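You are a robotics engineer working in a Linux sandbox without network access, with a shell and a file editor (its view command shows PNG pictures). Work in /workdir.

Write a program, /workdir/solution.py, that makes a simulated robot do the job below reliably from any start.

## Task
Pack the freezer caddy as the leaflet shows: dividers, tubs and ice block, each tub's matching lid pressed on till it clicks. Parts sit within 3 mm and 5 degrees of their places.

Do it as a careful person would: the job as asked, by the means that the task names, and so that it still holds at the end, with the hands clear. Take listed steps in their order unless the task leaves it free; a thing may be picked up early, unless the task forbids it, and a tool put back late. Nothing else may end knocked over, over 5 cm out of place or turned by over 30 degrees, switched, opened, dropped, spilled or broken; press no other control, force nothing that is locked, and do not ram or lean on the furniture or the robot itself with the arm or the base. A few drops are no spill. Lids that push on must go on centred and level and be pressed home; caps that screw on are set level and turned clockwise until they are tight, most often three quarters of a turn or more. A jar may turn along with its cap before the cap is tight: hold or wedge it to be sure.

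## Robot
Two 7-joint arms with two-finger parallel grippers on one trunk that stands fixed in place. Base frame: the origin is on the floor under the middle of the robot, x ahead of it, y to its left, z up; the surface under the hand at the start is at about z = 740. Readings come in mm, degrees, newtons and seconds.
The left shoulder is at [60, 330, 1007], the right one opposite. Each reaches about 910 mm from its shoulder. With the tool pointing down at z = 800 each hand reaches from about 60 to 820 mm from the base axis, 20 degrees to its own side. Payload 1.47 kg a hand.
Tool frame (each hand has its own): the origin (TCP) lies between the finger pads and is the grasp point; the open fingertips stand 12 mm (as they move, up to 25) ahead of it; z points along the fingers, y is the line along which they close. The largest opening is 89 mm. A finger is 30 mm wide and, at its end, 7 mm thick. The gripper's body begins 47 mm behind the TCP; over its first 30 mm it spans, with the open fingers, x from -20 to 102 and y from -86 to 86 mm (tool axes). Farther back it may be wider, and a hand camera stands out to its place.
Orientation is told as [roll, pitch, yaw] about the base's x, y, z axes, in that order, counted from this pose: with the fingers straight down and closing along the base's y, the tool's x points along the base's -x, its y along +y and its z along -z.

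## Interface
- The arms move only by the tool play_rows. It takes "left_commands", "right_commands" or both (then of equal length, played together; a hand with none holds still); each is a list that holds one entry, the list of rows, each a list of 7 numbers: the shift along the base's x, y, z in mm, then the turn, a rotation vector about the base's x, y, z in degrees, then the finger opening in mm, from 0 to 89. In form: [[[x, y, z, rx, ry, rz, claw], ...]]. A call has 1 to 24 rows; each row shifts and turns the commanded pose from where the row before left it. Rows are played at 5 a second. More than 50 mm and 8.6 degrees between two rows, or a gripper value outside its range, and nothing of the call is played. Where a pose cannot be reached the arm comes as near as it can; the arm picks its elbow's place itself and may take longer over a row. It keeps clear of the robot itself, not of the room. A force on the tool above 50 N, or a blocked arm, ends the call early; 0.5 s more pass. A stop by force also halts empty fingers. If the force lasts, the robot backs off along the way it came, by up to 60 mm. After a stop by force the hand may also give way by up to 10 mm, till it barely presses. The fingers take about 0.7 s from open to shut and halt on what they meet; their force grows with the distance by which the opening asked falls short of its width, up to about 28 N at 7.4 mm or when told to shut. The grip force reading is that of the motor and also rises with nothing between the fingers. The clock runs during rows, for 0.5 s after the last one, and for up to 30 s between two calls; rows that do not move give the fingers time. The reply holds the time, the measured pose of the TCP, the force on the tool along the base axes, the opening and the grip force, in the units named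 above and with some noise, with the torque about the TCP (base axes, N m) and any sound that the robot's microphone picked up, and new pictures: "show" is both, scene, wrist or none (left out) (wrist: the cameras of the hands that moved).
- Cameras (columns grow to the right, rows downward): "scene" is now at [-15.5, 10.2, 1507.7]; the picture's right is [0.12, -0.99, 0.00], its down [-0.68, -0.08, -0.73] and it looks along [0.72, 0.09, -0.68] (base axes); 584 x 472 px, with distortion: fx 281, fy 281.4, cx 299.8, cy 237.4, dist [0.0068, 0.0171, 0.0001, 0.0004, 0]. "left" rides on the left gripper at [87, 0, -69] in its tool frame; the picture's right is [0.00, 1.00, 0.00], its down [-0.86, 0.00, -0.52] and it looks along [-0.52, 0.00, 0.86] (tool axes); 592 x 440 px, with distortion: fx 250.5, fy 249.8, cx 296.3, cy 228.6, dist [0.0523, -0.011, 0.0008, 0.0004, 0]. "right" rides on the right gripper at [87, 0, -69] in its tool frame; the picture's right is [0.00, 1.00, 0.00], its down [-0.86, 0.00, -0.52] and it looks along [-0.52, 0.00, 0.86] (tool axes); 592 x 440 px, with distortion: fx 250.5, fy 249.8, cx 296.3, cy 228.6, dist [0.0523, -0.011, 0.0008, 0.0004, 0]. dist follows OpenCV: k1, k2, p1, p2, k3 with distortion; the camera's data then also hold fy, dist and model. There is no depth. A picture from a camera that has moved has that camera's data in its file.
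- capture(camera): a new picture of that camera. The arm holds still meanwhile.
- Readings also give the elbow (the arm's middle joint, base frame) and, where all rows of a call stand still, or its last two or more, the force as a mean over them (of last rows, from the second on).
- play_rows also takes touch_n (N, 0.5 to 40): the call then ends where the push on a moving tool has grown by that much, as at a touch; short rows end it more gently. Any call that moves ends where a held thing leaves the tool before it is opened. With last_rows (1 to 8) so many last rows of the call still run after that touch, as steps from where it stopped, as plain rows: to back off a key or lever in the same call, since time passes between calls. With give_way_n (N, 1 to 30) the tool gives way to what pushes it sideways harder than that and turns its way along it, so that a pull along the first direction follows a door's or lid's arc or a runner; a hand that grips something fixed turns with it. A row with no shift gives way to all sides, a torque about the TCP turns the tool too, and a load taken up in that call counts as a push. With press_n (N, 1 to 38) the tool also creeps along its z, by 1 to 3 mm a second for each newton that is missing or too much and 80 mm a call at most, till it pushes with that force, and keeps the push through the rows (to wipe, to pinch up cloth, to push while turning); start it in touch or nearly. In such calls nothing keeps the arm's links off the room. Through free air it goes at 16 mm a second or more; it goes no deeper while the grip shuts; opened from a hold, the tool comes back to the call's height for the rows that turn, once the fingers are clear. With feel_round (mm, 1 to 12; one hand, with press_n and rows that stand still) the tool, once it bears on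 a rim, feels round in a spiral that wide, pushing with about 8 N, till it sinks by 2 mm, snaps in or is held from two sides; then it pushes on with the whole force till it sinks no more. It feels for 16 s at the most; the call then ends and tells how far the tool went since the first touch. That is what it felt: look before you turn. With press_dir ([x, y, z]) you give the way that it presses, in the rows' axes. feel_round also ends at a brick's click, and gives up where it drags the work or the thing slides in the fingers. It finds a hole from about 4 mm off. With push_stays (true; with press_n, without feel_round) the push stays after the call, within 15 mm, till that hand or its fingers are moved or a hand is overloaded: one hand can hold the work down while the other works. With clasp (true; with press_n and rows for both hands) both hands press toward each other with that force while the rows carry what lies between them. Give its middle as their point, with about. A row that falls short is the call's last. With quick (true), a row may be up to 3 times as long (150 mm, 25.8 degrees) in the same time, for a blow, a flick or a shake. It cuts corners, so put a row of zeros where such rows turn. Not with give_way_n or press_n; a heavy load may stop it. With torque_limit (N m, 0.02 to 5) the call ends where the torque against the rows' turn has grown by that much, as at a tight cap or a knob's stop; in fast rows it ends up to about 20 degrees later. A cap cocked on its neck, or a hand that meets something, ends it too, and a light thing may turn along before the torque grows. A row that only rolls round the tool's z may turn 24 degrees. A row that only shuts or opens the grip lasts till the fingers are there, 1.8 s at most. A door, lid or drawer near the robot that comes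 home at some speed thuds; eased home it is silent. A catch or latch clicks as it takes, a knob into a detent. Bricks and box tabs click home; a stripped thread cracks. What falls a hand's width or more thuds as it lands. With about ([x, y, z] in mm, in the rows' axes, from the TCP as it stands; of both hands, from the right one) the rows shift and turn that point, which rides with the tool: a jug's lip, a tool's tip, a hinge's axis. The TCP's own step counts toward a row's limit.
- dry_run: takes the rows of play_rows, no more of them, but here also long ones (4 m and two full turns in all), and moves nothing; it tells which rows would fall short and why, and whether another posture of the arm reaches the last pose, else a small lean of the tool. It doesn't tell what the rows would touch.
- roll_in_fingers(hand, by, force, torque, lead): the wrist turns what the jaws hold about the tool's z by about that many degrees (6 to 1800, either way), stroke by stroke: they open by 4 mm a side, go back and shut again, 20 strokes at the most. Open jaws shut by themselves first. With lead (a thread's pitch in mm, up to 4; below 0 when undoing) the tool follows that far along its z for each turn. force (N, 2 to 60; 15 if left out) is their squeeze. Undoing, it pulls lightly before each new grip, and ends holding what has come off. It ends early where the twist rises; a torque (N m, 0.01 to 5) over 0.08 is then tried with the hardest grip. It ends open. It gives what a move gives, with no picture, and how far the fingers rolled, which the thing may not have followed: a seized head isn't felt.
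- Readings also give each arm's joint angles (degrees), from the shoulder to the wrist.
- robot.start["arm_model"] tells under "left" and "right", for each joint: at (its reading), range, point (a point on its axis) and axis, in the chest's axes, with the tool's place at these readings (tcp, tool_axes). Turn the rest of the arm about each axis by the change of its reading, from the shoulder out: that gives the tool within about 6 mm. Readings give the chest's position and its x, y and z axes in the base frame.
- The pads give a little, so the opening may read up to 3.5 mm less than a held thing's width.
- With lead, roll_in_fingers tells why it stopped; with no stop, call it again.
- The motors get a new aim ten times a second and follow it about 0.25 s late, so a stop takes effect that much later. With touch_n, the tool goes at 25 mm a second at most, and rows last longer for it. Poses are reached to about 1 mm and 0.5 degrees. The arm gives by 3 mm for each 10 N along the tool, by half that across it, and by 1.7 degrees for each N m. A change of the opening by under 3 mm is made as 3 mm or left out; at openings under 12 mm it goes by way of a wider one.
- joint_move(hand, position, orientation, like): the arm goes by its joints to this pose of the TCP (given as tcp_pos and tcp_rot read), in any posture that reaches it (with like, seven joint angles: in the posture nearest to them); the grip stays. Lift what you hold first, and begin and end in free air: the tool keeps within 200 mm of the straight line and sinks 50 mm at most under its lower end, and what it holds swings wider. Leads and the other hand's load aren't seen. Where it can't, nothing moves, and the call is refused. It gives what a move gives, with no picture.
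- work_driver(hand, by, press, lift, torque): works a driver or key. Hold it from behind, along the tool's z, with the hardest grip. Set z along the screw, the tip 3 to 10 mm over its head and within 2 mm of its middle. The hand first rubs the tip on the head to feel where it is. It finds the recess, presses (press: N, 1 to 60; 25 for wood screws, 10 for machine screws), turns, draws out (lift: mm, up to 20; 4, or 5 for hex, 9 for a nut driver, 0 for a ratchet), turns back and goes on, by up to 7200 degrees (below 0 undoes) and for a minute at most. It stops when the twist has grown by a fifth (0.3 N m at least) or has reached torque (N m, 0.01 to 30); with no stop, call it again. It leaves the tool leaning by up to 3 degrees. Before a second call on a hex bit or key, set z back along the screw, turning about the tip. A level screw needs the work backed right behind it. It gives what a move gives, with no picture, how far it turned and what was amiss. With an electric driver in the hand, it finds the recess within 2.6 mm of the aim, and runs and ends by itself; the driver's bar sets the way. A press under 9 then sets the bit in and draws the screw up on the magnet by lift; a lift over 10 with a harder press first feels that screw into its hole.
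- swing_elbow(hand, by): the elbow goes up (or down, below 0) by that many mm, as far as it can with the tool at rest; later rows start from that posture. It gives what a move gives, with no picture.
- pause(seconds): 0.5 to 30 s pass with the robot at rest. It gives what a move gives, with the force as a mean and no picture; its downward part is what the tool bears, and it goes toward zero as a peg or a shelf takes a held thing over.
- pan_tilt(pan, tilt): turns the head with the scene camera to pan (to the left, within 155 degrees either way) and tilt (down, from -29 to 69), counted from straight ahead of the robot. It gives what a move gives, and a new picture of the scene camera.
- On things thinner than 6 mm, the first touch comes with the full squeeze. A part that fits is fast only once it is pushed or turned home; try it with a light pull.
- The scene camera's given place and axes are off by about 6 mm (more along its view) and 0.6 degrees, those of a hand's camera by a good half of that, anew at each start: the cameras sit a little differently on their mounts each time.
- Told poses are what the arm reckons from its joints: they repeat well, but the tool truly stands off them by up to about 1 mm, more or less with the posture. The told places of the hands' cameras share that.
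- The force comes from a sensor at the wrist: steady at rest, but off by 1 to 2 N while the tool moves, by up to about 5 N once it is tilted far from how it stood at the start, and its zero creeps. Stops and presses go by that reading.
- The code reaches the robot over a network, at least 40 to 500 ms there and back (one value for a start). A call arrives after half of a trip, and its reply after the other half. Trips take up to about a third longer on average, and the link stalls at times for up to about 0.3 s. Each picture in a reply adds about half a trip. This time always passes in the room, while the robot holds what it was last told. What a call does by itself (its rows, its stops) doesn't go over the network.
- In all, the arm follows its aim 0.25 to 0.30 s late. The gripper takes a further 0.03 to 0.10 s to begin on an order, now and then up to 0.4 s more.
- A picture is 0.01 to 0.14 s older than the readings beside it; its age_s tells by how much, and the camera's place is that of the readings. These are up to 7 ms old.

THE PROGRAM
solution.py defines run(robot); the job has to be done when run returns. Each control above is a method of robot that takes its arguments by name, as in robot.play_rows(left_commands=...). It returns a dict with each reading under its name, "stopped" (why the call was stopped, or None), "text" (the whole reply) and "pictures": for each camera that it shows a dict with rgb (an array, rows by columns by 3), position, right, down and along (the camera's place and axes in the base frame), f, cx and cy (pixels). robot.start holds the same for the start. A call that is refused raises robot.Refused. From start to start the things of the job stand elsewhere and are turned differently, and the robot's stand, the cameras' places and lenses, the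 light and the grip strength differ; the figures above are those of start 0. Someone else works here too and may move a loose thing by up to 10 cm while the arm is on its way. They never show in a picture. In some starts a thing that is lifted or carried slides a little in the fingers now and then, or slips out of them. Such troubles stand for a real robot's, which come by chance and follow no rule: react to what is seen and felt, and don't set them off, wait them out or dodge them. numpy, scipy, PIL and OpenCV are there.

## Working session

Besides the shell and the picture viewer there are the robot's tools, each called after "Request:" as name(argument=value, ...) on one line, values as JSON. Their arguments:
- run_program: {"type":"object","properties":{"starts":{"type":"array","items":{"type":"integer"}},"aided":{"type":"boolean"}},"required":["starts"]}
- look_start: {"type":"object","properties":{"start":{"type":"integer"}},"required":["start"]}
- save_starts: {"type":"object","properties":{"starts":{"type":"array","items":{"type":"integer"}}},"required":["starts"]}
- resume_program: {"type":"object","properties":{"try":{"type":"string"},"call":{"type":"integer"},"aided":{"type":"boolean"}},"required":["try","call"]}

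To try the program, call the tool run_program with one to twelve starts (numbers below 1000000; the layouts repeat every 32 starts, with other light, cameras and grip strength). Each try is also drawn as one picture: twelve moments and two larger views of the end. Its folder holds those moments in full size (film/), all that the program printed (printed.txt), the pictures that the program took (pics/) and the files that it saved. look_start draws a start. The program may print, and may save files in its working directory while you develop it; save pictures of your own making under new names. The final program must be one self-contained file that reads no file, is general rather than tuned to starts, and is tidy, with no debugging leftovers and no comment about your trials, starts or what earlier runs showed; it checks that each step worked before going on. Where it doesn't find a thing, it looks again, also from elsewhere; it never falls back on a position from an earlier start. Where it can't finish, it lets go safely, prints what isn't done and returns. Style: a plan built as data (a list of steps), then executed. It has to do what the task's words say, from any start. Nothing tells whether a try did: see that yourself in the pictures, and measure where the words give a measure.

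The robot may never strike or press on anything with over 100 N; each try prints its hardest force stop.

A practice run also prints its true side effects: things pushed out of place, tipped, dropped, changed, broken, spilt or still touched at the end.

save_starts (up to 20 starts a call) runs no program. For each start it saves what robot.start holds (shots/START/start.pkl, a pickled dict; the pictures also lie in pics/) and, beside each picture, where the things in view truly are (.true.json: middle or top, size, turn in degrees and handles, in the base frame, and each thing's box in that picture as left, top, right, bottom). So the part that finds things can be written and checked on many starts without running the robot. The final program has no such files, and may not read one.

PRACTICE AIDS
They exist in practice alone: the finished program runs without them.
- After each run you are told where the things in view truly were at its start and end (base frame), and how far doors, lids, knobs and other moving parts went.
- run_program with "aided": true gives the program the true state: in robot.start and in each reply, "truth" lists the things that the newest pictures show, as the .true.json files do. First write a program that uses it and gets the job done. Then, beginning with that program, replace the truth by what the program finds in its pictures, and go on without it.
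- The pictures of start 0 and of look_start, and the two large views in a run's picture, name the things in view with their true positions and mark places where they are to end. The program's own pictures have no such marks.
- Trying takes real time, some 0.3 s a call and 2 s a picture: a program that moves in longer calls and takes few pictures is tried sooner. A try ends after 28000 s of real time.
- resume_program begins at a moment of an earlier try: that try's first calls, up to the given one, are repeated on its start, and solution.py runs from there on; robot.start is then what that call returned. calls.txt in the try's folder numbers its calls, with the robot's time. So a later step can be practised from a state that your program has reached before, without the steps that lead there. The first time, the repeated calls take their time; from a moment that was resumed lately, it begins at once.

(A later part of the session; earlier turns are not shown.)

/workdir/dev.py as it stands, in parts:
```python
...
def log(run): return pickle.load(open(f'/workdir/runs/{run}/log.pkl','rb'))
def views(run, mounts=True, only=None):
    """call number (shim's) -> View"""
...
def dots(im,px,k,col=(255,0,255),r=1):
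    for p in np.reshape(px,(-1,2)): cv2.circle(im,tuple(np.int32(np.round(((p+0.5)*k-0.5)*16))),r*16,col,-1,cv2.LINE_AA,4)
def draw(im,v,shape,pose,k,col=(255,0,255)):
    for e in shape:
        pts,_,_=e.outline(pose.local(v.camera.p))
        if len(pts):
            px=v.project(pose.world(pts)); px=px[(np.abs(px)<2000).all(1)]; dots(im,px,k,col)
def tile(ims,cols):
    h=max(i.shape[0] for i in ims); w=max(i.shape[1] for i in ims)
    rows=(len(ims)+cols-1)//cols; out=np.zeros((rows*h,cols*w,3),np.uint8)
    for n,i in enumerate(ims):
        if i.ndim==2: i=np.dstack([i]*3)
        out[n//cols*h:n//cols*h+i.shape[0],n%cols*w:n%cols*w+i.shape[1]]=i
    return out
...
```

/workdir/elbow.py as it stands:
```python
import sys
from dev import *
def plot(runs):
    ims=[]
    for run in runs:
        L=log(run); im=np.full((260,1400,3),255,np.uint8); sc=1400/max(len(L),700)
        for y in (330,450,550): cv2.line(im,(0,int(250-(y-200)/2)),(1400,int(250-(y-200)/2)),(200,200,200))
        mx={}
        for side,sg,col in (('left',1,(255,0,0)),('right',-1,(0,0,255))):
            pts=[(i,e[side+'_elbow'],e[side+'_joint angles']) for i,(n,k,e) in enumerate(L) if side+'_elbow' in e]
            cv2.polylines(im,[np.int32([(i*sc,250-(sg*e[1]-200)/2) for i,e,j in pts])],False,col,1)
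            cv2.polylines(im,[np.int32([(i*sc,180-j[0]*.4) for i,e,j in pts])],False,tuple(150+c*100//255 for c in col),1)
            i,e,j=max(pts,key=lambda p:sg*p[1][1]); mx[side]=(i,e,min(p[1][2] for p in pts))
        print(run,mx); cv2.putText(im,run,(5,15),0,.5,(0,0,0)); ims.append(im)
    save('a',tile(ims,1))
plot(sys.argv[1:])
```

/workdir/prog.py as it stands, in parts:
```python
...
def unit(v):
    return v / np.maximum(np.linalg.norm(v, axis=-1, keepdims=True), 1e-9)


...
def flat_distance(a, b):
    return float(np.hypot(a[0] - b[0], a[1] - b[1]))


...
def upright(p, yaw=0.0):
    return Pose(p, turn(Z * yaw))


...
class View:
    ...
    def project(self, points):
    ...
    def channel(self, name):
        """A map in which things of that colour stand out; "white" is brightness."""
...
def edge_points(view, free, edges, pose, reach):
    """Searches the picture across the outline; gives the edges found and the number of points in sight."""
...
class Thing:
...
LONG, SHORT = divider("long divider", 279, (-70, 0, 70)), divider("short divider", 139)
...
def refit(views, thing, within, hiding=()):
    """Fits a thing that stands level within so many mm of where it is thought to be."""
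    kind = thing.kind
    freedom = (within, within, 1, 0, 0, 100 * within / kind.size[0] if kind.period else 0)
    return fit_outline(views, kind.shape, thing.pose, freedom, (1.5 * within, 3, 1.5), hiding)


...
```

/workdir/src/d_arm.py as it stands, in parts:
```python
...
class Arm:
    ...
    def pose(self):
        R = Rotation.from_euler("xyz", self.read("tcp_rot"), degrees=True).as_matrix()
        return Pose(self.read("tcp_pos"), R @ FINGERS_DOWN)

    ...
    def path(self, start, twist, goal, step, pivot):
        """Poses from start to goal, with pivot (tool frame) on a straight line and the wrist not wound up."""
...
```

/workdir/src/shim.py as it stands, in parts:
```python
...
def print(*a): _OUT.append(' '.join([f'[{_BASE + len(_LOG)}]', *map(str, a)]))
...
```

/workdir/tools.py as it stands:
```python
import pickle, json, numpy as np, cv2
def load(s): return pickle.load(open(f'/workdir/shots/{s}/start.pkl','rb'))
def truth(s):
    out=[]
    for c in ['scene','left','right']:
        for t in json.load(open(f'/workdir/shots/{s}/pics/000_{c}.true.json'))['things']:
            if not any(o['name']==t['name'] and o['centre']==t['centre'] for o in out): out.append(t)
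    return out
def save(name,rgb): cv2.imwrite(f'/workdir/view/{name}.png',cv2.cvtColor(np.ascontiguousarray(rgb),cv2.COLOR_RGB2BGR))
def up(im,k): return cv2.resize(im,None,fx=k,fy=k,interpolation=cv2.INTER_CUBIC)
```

View /workdir/view/a.png

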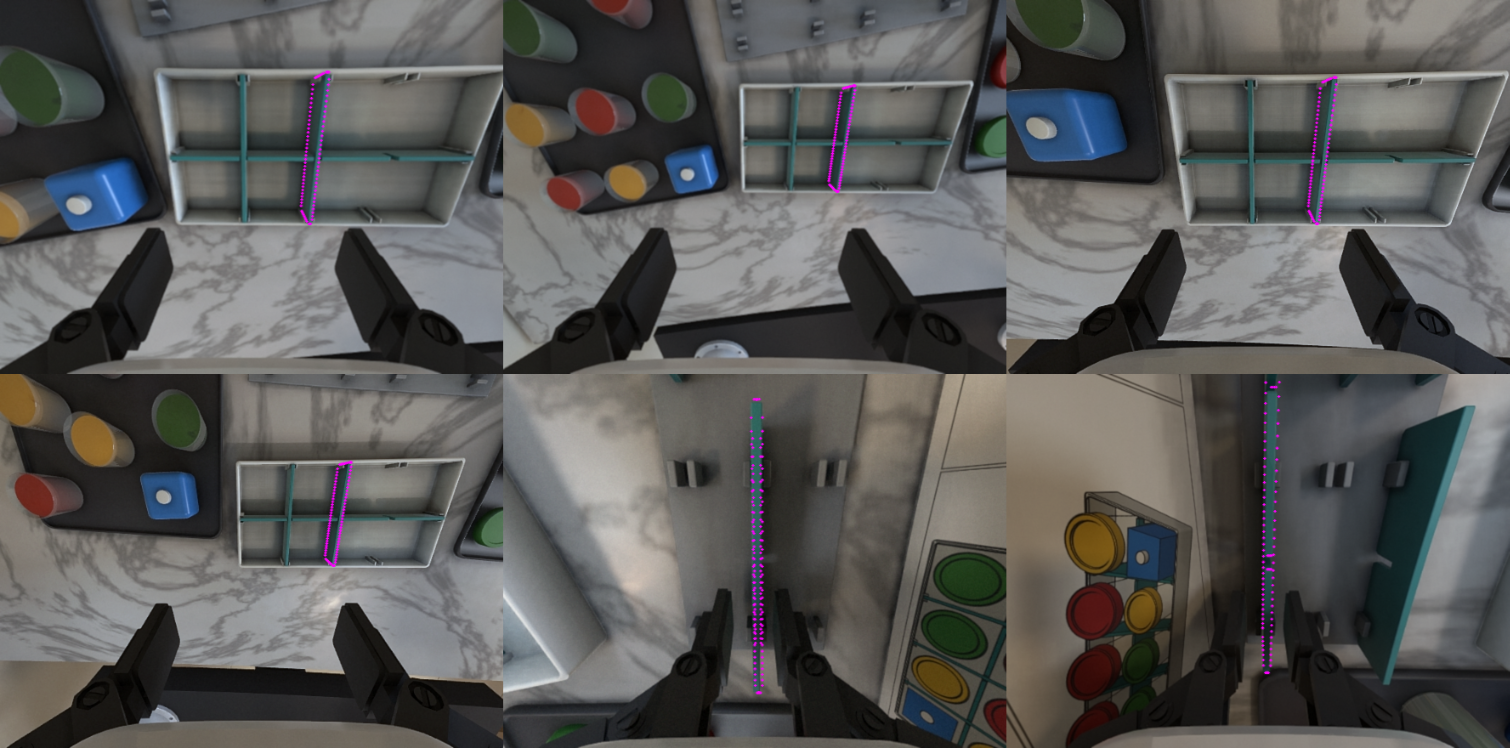

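```bash
cd /workdir && cat > /tmp/a.py <<'E'
import sys; sys.path.insert(0,'/workdir')
from dev import *
ims=[]
for s,n in ((6,119),(7,96),(17,64)):
    v=views(f'018_start{s}',only=[n])[n]
    ts=[t for t in v.truth if 'divider' in t['name']]
    t=min(ts,key=lambda t:flat_distance(t['centre'],v.tool.p)+(0 if ('long' in t['name'])==(s==17) else 999)) if s in(7,17) else min([t for t in ts if 'short' in t['name']],key=lambda t:flat_distance(t['centre'],[t for t in v.truth if 'caddy' in t['name']][0]['centre']))
    k=LONG if s==17 else SHORT
    f=refit([v],Thing(k,upright((*t['centre'][:2],744),t['yaw'])),3)
    ch=v.channel('teal'); im=up(np.dstack([np.uint8(np.clip(ch*4+40,0,255))]*3),4)
    draw(im,v,k.shape,f.pose,4,(255,0,0))
    res,cnt=edge_points(v,v.free,k.shape[0],f.pose,1.5); dots(im,res[2],4,(0,255,0),1)
    c=int(v.project(f.pose.p+Z*30)[0]*4); print(f.support,cnt,len(res[2]))
    ims.append(im[200:1100,c-170:c+170])
save('a',tile(ims,3))
E
python3 /tmp/a.py
```

```text
0.43333333333333335 82 37
0.5563380281690141 134 134
0.4842105263157895 79 78
```

View /workdir/view/a.png

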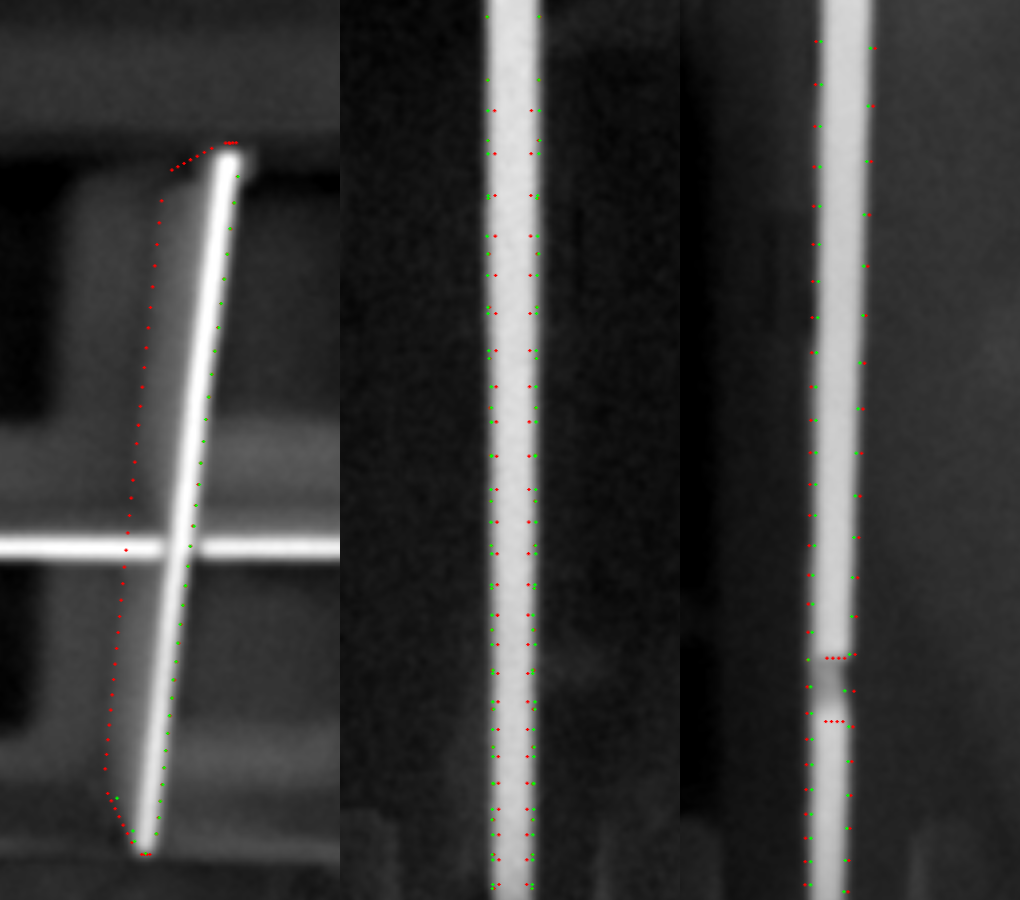

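```bash
cd /workdir && python3 - <<'E'
from dev import *
L=log('018_start15')
for i in (199,200,201,206,207,208,209,211):
    n,k,e=L[i]
    if n=='capture': continue
    print(i+1,n,e['right_tcp_pos'],e['right_tcp_rot'],e['right_joint angles'],e['right_elbow'])
print(L[209][2]['text'].split('\n')[-3:], L[209][2]['text'][:200])
print([l for l in L[211][2]['text'].split('\n') if ':' not in l[:25] or 'short' in l])
import glob
for s in (7,11,14,15):
    L=log(f'018_start{s}'); out=[]
    for i,(n,k,e) in enumerate(L):
        if n=='swing_elbow':
            sd=k['hand']; p=L[i-1][2]
            sh=np.array([60,330 if sd=='left' else -330,1007.]); w=np.array(e[sd+'_tcp_pos']); ac=unit(np.cross(Z,w-sh))
            out.append((sd[0],int((p[sd+'_elbow']-sh)@ac),int((e[sd+'_elbow']-sh)@ac),round(e['time']-p['time'],1)))
    print(s,len(out),out[:16])
E
python3 elbow.py 018_start7 018_start11 018_start14 018_start15 | cut -c1-150
```

```text
200 play_rows [369.5, -379.7, 1000.4] [0.1, 0.1, -134.8] [144.4, 35.1, -158.5, 140.6, 12.8, 72.8, -66.7] [-33.0, -240.2, 1275.0]
201 play_rows [681.1, -299.0, 844.3] [0.3, 5.0, -174.7] [151.6, -39.9, -140.3, 92.3, -30.7, 53.6, 15.9] [269.1, -405.1, 1206.2]
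207 play_rows [737.7, -294.3, 782.2] [-0.3, 5.0, -174.8] [157.4, -57.5, -140.5, 73.8, -38.9, 56.8, 16.8] [320.9, -401.9, 1130.1]
208 play_rows [738.2, -293.9, 844.8] [-0.3, 5.0, -174.8] [157.3, -52.3, -139.0, 72.0, -35.2, 62.8, 14.8] [310.1, -397.0, 1155.1]
209 play_rows [566.5, 47.0, 844.9] [-0.1, 5.0, -146.1] [175.1, -51.8, -121.3, 87.6, -49.3, 63.1, 29.8] [310.1, -305.9, 1166.8]
210 swing_elbow [566.5, 46.8, 844.5] [-0.1, 5.0, -146.2] [175.1, -51.9, -121.3, 87.6, -49.3, 63.1, 29.9] [309.9, -306.1, 1166.0]
212 play_rows [598.8, 68.3, 844.6] [0.1, 5.2, -145.9] [175.3, -79.0, -92.0, 72.4, -81.8, 87.2, 33.6] [351.1, -301.0, 1060.8]
['chest position: [-0.0, -0.1, 1007.1]', 'chest axes: [[1.0, 0.0, 0.0], [0.0, 1.0, 0.0], [0.0, 0.0, 1.0]]', 'head pan, tilt: [-2.4, 50.4]'] time: 466.5
left_tcp_pos: [369.7, 380.0, 1000.5]
left_tcp_rot: [0.0, -0.1, 134.9]
left_ft_force: [0.1, 0.1, 0.0]
left_torque: [-0.03, 0.0, -0.01]
left_finger_gap: 88.9
left_grasp_force: 0.0
left_joint
['right hand out of reach, approached as far as the arm can: row 3 (row 3: joint 1 at its end (1 is at the shoulder); short by 14.0 mm and 0.0 degrees)', "right joints allow a turn about the tool's z of: [140.0, -210.0]"]
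7 3 [('r', -117, -56, 1.2), ('r', 100, 39, 1.3), ('r', -74, -27, 1.3)]
11 9 [('r', -118, -58, 1.5), ('l', 135, 31, 1.6), ('r', -151, -74, 1.5), ('l', -120, -58, 1.5), ('r', -100, -82, 1.2), ('l', 106, 47, 1.8), ('l', -132, -68, 1.4), ('l', 191, 46, 1.8), ('l', 151, 75, 1.5)]
14 9 [('l', 126, 73, 1.2), ('l', 137, 44, 1.3), ('r', -130, -78, 1.1), ('l', 137, 58, 1.4), ('l', 125, 54, 1.3), ('l', -99, -78, 1.0), ('l', -115, -95, 0.9), ('l', 112, 7, 1.6), ('r', -113, -52, 1.2)]
15 28 [('l', 94, 74, 1.5), ('r', -98, -79, 1.5), ('l', 174, 44, 1.9), ('r', 94, 73, 1.6), ('r', -129, -129, 1.4), ('r', -139, -30, 2.3), ('r', 137, 41, 1.8), ('r', 125, 37, 1.9), ('r', -85, -71, 1.5), ('r', -135, -53, 1.8), ('r', -130, -130, 1.3), ('r', -141, -28, 2.4), ('r', 137, 42, 1.9), ('r', 123, 32, 2.0), ('r', -89, -75, 1.5), ('r', -122, -32, 2.0)]
018_start7 {'left': (21, [-56.0, 376.1, 1277.0], 1185.2), 'right': (0, [-55.1, -430.8, 1262.1], 1095.2)}
018_start11 {'left': (426, [-35.8, 508.9, 1225.1], 1084.0), 'right': (312, [-49.9, -465.9, 1248.0], 1080.9)}
018_start14 {'left': (347, [254.0, 475.1, 1181.1], 1081.0), 'right': (233, [-53.0, -444.1, 1257.9], 1107.9)}
018_start15 {'left': (93, [-42.9, 489.9, 1235.1], 1071.8), 'right': (452, [264.1, -537.0, 1071.9], 1060.0)}
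```

```bash
cd /workdir && wc -l src/*.py && cat build.py
```

```text
  120 src/a_geometry.py
  274 src/b_vision.py
  141 src/c_things.py
  188 src/d_arm.py
  103 src/e_grips.py
  347 src/f_packer.py
   33 src/g_plan.py
   55 src/shim.py
 1261 total
import sys,glob,pickle,base64
parts=sorted(glob.glob('/workdir/src/[a-z]_*.py'))
extra=[a for a in sys.argv[1:] if a.endswith('.py')]
src=''.join(open(p).read() for p in parts)
open('/workdir/prog.py','w').write(src)
if 'final' in sys.argv: src=''.join(l for l in src.splitlines(True) if '#DBG' not in l)
for e in extra: src+='\n\n'+open(e).read()
if 'final' not in sys.argv:
    shim=open('/workdir/src/shim.py').read()
    for a in sys.argv[1:]:
        if ':' in a:
            run,call=a.split(':'); S=pickle.load(open(f'/workdir/runs/{run}/states.pkl','rb')); k=max(k for k in S if k<=int(call)); st=S[k]
            if k!=int(call): st['arms']=[(m,w,None,None,c) for m,w,_,_,c in st['arms']]
            shim=shim.replace('None #RESUME',repr((int(call),base64.b64encode(pickle.dumps(st)))))
    src+=shim
open('/workdir/solution.py','w').write(src)
compile(src,'solution.py','exec'); print(len(src.split('\n')),'lines')
```

```bash
cd /workdir && cat src/a_geometry.py src/b_vision.py
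```

```text
"""Packs the freezer caddy as its leaflet shows: dividers, tubs, lids and ice block.

Lengths are in mm, angles in degrees and forces in N.
"""
import itertools
from collections import Counter
from dataclasses import dataclass

import cv2
import numpy as np
from scipy.optimize import least_squares
from scipy.spatial.transform import Rotation

# ---------------------------------------------------------------- geometry

X, Y, Z = np.eye(3)
FINGERS_DOWN = np.diag([-1.0, 1.0, -1.0])
CAMERA_IN_TOOL = np.array([87.0, 0.0, -69.0])
CAMERA_TILT = 31.0              # tilt of the tool at which its camera looks straight down
TABLE = 740.0
FLOOR = TABLE + 4.0             # inside the trays, the rack and the caddy
CLEAR = TABLE + 78.0            # above everything that stands on the table


class Trouble(Exception):
    """A step did not go as it should."""


def turn(vector):
    """The matrix of a rotation vector."""
    return cv2.Rodrigues(np.radians(np.asarray(vector, float)))[0]


def turn_vector(matrix):
    return Rotation.from_matrix(matrix).as_rotvec(degrees=True)


def unit(v):
    return v / np.maximum(np.linalg.norm(v, axis=-1, keepdims=True), 1e-9)


def wrap(angle, period=360.0):
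    return (angle + period / 2) % period - period / 2


def heading(v):
    return float(np.degrees(np.arctan2(v[1], v[0])))


def flat_distance(a, b):
    return float(np.hypot(a[0] - b[0], a[1] - b[1]))


class Pose:
    """A frame: its origin p and its axes, the columns of R."""

    def __init__(self, p=(0, 0, 0), R=np.eye(3)):
        self.p, self.R = np.array(p, float), np.array(R, float)

    def __matmul__(self, other):
        return Pose(self.world(other.p), self.R @ other.R)

    def inverse(self):
        return Pose(-self.p @ self.R, self.R.T)

    def world(self, points):
        return np.asarray(points, float) @ self.R.T + self.p

    def local(self, points):
        return (np.asarray(points, float) - self.p) @ self.R

    def shifted(self, by):
        return Pose(self.p + by, self.R)

    def nudged(self, x):
        """Shifted by x[:3] and turned by x[3:], both in its own axes."""
        return self @ Pose(x[:3], turn(x[3:]))

    @property
    def yaw(self):
        return heading(self.R[:, 0])


def upright(p, yaw=0.0):
    return Pose(p, turn(Z * yaw))


def tool_axes(yaw, tilt=0.0):
    """Fingers down, turned by yaw, with the camera's side raised by tilt."""
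    return turn(Z * yaw) @ turn(Y * tilt) @ FINGERS_DOWN


def camera_over(point, yaw, tilt=CAMERA_TILT):
    """The tool pose that brings the hand's camera to this point."""
    R = tool_axes(yaw, tilt)
    return Pose(point - R @ CAMERA_IN_TOOL, R)


def fingertip(gap):
    """How far the fingertips stand ahead of the TCP; they ride on 55 mm links."""
    return float(np.sqrt(55.0 ** 2 - (gap / 2 - 9.0) ** 2) - 29.75)


def corners(xs, ys, zs):
    return np.array(list(itertools.product(xs, ys, zs)), float)


def circle(radius, z=0.0, count=24):
    a = np.arange(count) * 2 * np.pi / count
    return np.c_[radius * np.cos(a), radius * np.sin(a), np.full(count, float(z))]


def gripper_hulls(gap):
    """Convex pieces of the gripper, in the tool frame."""
    tip, half = fingertip(gap), gap / 2
    finger = [corners((-15, 15), (half, half + 7), (tip, tip - 39)),
              corners((-9, 9), (half, half + 13), (tip - 7, tip - 40)),
              np.r_[corners((-15, 15), (half + 3, half + 18), (tip - 37,)),
                    corners((-15, 15), (14, half + 48), (tip - 72,))]]
    return finger + [hull * (1, -1, 1) for hull in finger] + [corners((-24, 24), (-50, 50), (-43, -80))]


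# ---------------------------------------------------------------- pictures

HUES = {"red": (5, 17), "yellow": (42, 13), "green": (103, 34), "teal": (184, 19), "blue": (215, 13)}


class View:
    """A picture of a hand's camera, with the camera's corrected place."""

    def __init__(self, picture, tool, gap, mount=np.zeros(6), white=np.ones(3)):
        self.rgb = picture["rgb"].astype(np.float32) / np.float32(white)
        self.K = np.array([[picture["f"], 0, picture["cx"]],
                           [0, picture.get("fy", picture["f"]), picture["cy"]], [0, 0, 1.0]])
        self.dist = np.array(picture.get("dist", np.zeros(5)), float)
        u, _, vt = np.linalg.svd(np.c_[picture["right"], picture["down"], picture["along"]])
        self.told = Pose(picture["position"], u @ vt)
        self.tool, self.gap = tool, gap
        self.maps = {}
        self.remount(mount)

    def remount(self, mount):
        self.camera = self.told.nudged(mount)
        self.free = np.zeros(self.rgb.shape[:2], np.uint8)
        self.free[3:-3, 3:-3] = 1
        self.free = self.without([self.tool.world(hull) for hull in gripper_hulls(self.gap)])

    def without(self, hulls):
        """The mask of usable pixels, less those that the convex hulls cover."""
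        covered = np.zeros_like(self.free)
        for hull in hulls:
            cv2.fillConvexPoly(covered, cv2.convexHull(np.int32(np.round(self.project(hull)))), 1)
        return self.free & (1 - cv2.dilate(covered, np.ones((7, 7), np.uint8)))

    def project(self, points):
        q = self.camera.local(points)
        xy = q[..., :2] / np.maximum(q[..., 2:], 1e-3)
        k1, k2, p1, p2, k3 = self.dist
        r = np.minimum((xy * xy).sum(-1), 3.0)
        x, y = np.clip(xy[..., 0], -20, 20), np.clip(xy[..., 1], -20, 20)
        gain = 1 + r * (k1 + r * (k2 + r * k3))
        return np.stack([self.K[0, 0] * (x * gain + 2 * p1 * x * y + p2 * (r + 2 * x * x)) + self.K[0, 2],
                         self.K[1, 1] * (y * gain + 2 * p2 * x * y + p1 * (r + 2 * y * y)) + self.K[1, 2]], -1)

    def sees(self, points):
        return bool(sample(self.free, self.project(points)).all())

    def channel(self, name):
        """A map in which things of that colour stand out; "white" is brightness."""
        if name not in self.maps:
            r, g, b = cv2.split(cv2.GaussianBlur(self.rgb, (0, 0), 0.7))
            self.maps[name] = {"red": lambda: r - (g + b) / 2, "yellow": lambda: (r + g) / 2 - b,
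                               "green": lambda: 1.5 * (g - 0.35 * r - 0.65 * b),
                               "teal": lambda: np.minimum(g, b) - r, "blue": lambda: b - (r + g) / 2,
                               "white": lambda: 80 * np.log((r + g + b) / 3 + 20)}[name]()
        return self.maps[name]

    def coloured(self, name):
        """How surely each pixel has that colour, from 0 to 1."""
        if "hsv" not in self.maps:
            self.maps["hsv"] = cv2.cvtColor(cv2.GaussianBlur(self.rgb, (0, 0), 1.0), cv2.COLOR_RGB2HSV)
        hue, saturation, value = cv2.split(self.maps["hsv"])
        middle, width = HUES[name]
        least = {"green": 0.1, "teal": 0.2}.get(name, 0.3)
        return (np.clip((width - np.abs(wrap(hue - middle))) / 4 + 0.5, 0, 1)
                * np.clip((saturation * value / (value + 5) - least) / 0.15, 0, 1)).astype(np.float32)

    def bright_lines(self):
        """How surely each pixel lies on a thin bright line, from 0 to 1."""
        lines = cv2.morphologyEx(self.channel("white"), cv2.MORPH_TOPHAT, np.ones((9, 9), np.uint8))
        return np.clip((lines - 2) / 8, 0, 1)


def sample(image, pixels):
    pixels = np.asarray(pixels, np.float32)
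    if pixels.ndim == 2:
        return sample(image, pixels[None])[0]
    return cv2.remap(image, pixels[..., 0], pixels[..., 1], cv2.INTER_LINEAR)


class Grid:
    """A level raster, on which pictures are laid out as seen from above."""

    def __init__(self, middle, reach, step):
        self.step, self.low = step, np.asarray(middle[:2], float) - reach
        self.xy = self.low + np.stack(np.meshgrid(*[np.arange(0, 2 * r, step) for r in np.broadcast_to(reach, 2)]), -1)

    def lay(self, view, image, z):
        """The image on the plane at height z, and where on that plane the view sees."""
        pixels = view.project(np.dstack([self.xy, np.full(self.xy.shape[:2], z)]))
        return sample(image, pixels), sample(view.free, pixels) > 0

    def point(self, column, row, z):
        return np.r_[self.low + self.step * np.array([column, row]), z]


# ---------------------------------------------------------------- camera mounts

def texture_matches(views, half=14, search=10):
    """Pairs of views with the rays in which both see the same patches of the table."""
    grid = Grid(np.mean([view.tool.p for view in views], 0), 280, 1.2)
    layers = []
    for view in views:
        layer, seen = grid.lay(view, view.channel("white"), TABLE)
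        inner = cv2.erode(np.uint8(seen), np.ones((2 * (half + search) + 1,) * 2, np.uint8), borderValue=0)
        layers.append((cv2.GaussianBlur(layer, (0, 0), 1.0) - cv2.GaussianBlur(layer, (0, 0), 6), inner > 0))
    matches, wide = [], half + search
    for a, b in itertools.combinations(range(len(views)), 2):
        pairs = []
        for i, j in 20 * np.argwhere((layers[a][1] & layers[b][1])[::20, ::20]):
            patch = layers[a][0][i - half:i + half + 1, j - half:j + half + 1]
            if patch.std() < 0.5:
                continue
            score = cv2.matchTemplate(layers[b][0][i - wide:i + wide + 1, j - wide:j + wide + 1],
                                      patch, cv2.TM_CCOEFF_NORMED)
            _, best, _, (column, row) = cv2.minMaxLoc(score)
            if best < 0.8 or not 0 < min(column, row) <= max(column, row) < 2 * search:
                continue
            w = score[row - 1:row + 2, column - 1:column + 2]
            cross = (w[0, 0] + w[2, 2] - w[0, 2] - w[2, 0]) / 4
            bend = np.array([[w[1, 0] - 2 * best + w[1, 2], cross], [cross, w[0, 1] - 2 * best + w[2, 1]]])
            if np.linalg.eigvalsh(bend)[1] < -0.02:
                fine = np.linalg.solve(bend, [(w[1, 0] - w[1, 2]) / 2, (w[0, 1] - w[2, 1]) / 2])
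                pairs.append((grid.point(j, i, TABLE),
                              grid.point(j + column - search + fine[0], i + row - search + fine[1], TABLE)))
        if pairs:
            here, there = np.array(pairs).transpose(1, 0, 2)
            matches.append((a, b, views[a].camera.local(here), views[b].camera.local(there)))
    return matches


def find_mount(views):
    """How the camera truly sits on the hand: the correction with which all views agree on the table."""
    def on_table(camera, rays):
        d = rays @ camera.R.T
        return camera.p[:2] + d[:, :2] * (TABLE - camera.p[2]) / d[:, 2:]

    def misses(x):
        cameras = [view.told.nudged(x) for view in views]
        return np.concatenate([(on_table(cameras[a], here) - on_table(cameras[b], there)).ravel()
                               for a, b, here, there in matches] + [x / (8, 8, 12, 1, 1, 1)])

    mount = np.zeros(6)
    for scale in (1.5, 0.5):
        matches = texture_matches(views)
        if len(matches) < len(views):
            return None
        mount = least_squares(misses, mount, loss="cauchy", f_scale=scale).x
        for view in views:
            view.remount(mount)
    return mount if np.median(np.abs(misses(mount))) < 0.7 else None


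# ---------------------------------------------------------------- outlines

@dataclass
class Edges:
    """Points on a thing's rounded edges, each between two faces with the normals side and top."""
    points: np.ndarray
    along: np.ndarray
    side: np.ndarray
    top: np.ndarray
    rounding: float
    colour: str
    window: tuple = ()          # the radius and height of a level disc that the points must be seen against

    def outline(self, eye):
        """The points that are on the outline as seen from eye, and their outward normals."""
        out = unit(np.cross(self.along, eye - self.points))
        out *= np.sign((out * (self.side + self.top)).sum(1))[:, None]
        on = ((out * self.side).sum(1) >= 0) & ((out * self.top).sum(1) >= -0.02)
        if self.window:
            rays = self.points - eye
            on &= np.hypot(*(eye + rays * (self.window[1] - eye[2]) / rays[:, 2:]).T[:2]) < self.window[0]
        inner = self.points - self.rounding * (self.side + self.top)
        return (inner + self.rounding * out)[on], self.along[on], out[on]


def box_edges(size, rounding, colour, pitch, margin=4.0, top_only=False):
    """The edges of a box that stands on the origin."""
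    half, rows = np.array(size) / 2, []
    for k, (i, j) in enumerate(((1, 2), (0, 2), (0, 1))):
        reach = max(half[k] - margin, 0.0)
        for t, si, sj in itertools.product(np.linspace(-reach, reach, int(2 * reach / pitch) + 1), (-1, 1), (-1, 1)):
            if not top_only or (j == 2 and sj > 0):
                along, side, top = np.eye(3)[k], si * np.eye(3)[i], sj * np.eye(3)[j]
                rows.append((t * along + (side + top) * half + Z * half[2], along, side, top))
    return Edges(*np.array(rows).transpose(1, 0, 2), rounding, colour)


def ring_edges(radius, levels, rounding, colour, window=(), count=64):
    """Level circles round the origin; each level is (z, 1 for a top edge, -1 for a foot, 0 for a bare disc)."""
    side = np.tile(circle(1, 0, count), (len(levels), 1))
    z, facing = np.repeat(np.array(levels, float), count, 0).T
    return Edges(radius * side + np.outer(z, Z), np.cross(Z, side), side, np.outer(facing, Z), rounding, colour, window)


@dataclass
class Fit:
    pose: Pose
    support: float              # the share of the outline in sight that lies on an edge
    count: int                  # the number of points on an edge
    witnesses: int              # the number of views that have a fair share of them
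    change: np.ndarray          # the shift and turn from the guess
    doubt: np.ndarray           # how far these may be off

    def __bool__(self):
        return self.support > 0.55 and self.count > 15


def edge_points(view, free, edges, pose, reach):
    """Searches the picture across the outline; gives the edges found and the number of points in sight."""
    points, along, out = edges.outline(pose.local(view.camera.p))
    if not len(points):
        return None, 0
    pixels = view.project(pose.world(points))
    tangent = unit(view.project(pose.world(points + 0.2 * along)) - pixels)
    normal = tangent[:, ::-1] * (1, -1)
    scale = ((view.project(pose.world(points + 0.2 * out)) - pixels) * normal).sum(1) / 0.2
    normal *= np.sign(scale)[:, None]
    seen = sample(free, pixels) > 0
    if not seen.any():
        return None, 0
    points, pixels, tangent, normal = points[seen], pixels[seen], tangent[seen], normal[seen]
    span = max(reach * np.median(np.abs(scale[seen])), 2.0)
    steps = np.arange(-np.ceil(span) - 1, np.ceil(span) + 1.1, 0.5)
    line = pixels[:, None] + normal[:, None] * steps[:, None]
    profile = sum(sample(view.channel(edges.colour), line + k * tangent[:, None]) for k in (-1.5, 0, 1.5)) / 3
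    fall = (profile[:, :-4] - profile[:, 4:]) / 2 * (sample(free, line)[:, 2:-2] > 0)
    steps, rows = steps[2:-2], np.arange(len(points))
    best = np.clip((fall * np.exp(-0.5 * (steps / span) ** 2)).argmax(1), 1, len(steps) - 2)
    for _ in range(3):
        best = np.clip(best + np.argmax([fall[rows, best + k] for k in (-1, 0, 1)], 0) - 1, 1, len(steps) - 2)
    before, peak, after = (fall[rows, best + k] for k in (-1, 0, 1))
    good = (peak > max(1.5, 0.2 * np.percentile(peak, 75))) & (peak >= before) & (peak >= after)
    offset = steps[best] + 0.25 * (before - after) / np.minimum(before - 2 * peak + after, -1e-6)
    return (view, points[good], (pixels + normal * offset[:, None])[good], normal[good]), len(points)


def fit_outline(views, shape, guess, freedom, reaches=(6, 3, 1.5), hiding=(), axes=None):
    """Moves a shape (a list of Edges) from the guess till its outline lies on the edges in the views.

    freedom tells how far the guess may be off along and about the axes (its own, if none are given).
    hiding lists the hulls of things that stand in front.
    """
    freedom, axes = np.array(freedom, float), axes or guess
    basis, offset = np.diag(freedom)[:, freedom > 0], axes.inverse() @ guess
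    masks = [view.without(hiding) for view in views]

    def moved(x):
        return axes.nudged(basis @ x) @ offset

    def misses(x):
        pose = moved(x)
        return np.concatenate([((view.project(pose.world(points)) - pixels) * normal).sum(1)
                               for view, points, pixels, normal in found])

    x = np.zeros(basis.shape[1])
    for reach in reaches:
        results = [edge_points(view, mask, edges, moved(x), reach)
                   for view, mask in zip(views, masks) for edges in shape]
        found = [result for result, count in results if count and len(result[1])]
        if sum(len(result[1]) for result in found) < 8:
            return Fit(guess, 0.0, 0, 0, 0 * freedom, freedom)
        for _ in range(5):
            miss = misses(x)
            slope = np.array([misses(x + 1e-3 * e) - miss for e in np.eye(len(x))]).T / 1e-3
            weight = 1 / (1 + (miss / max(0.5, 1.5 * np.median(np.abs(miss)))) ** 2)
            stiffness = slope.T @ (slope * weight[:, None]) + np.eye(len(x))
            x = x - np.linalg.solve(stiffness, slope.T @ (weight * miss) + x)
    hits = Counter(itertools.compress([view for view, points, _, _ in found for _ in points], np.abs(misses(x)) < 1.2))
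    count = sum(hits.values())
    doubt = np.sqrt(np.diag(basis @ np.linalg.inv(stiffness) @ basis.T))
    return Fit(moved(x), count / sum(n for _, n in results), count, sum(n > 15 for n in hits.values()), basis @ x, doubt)
```

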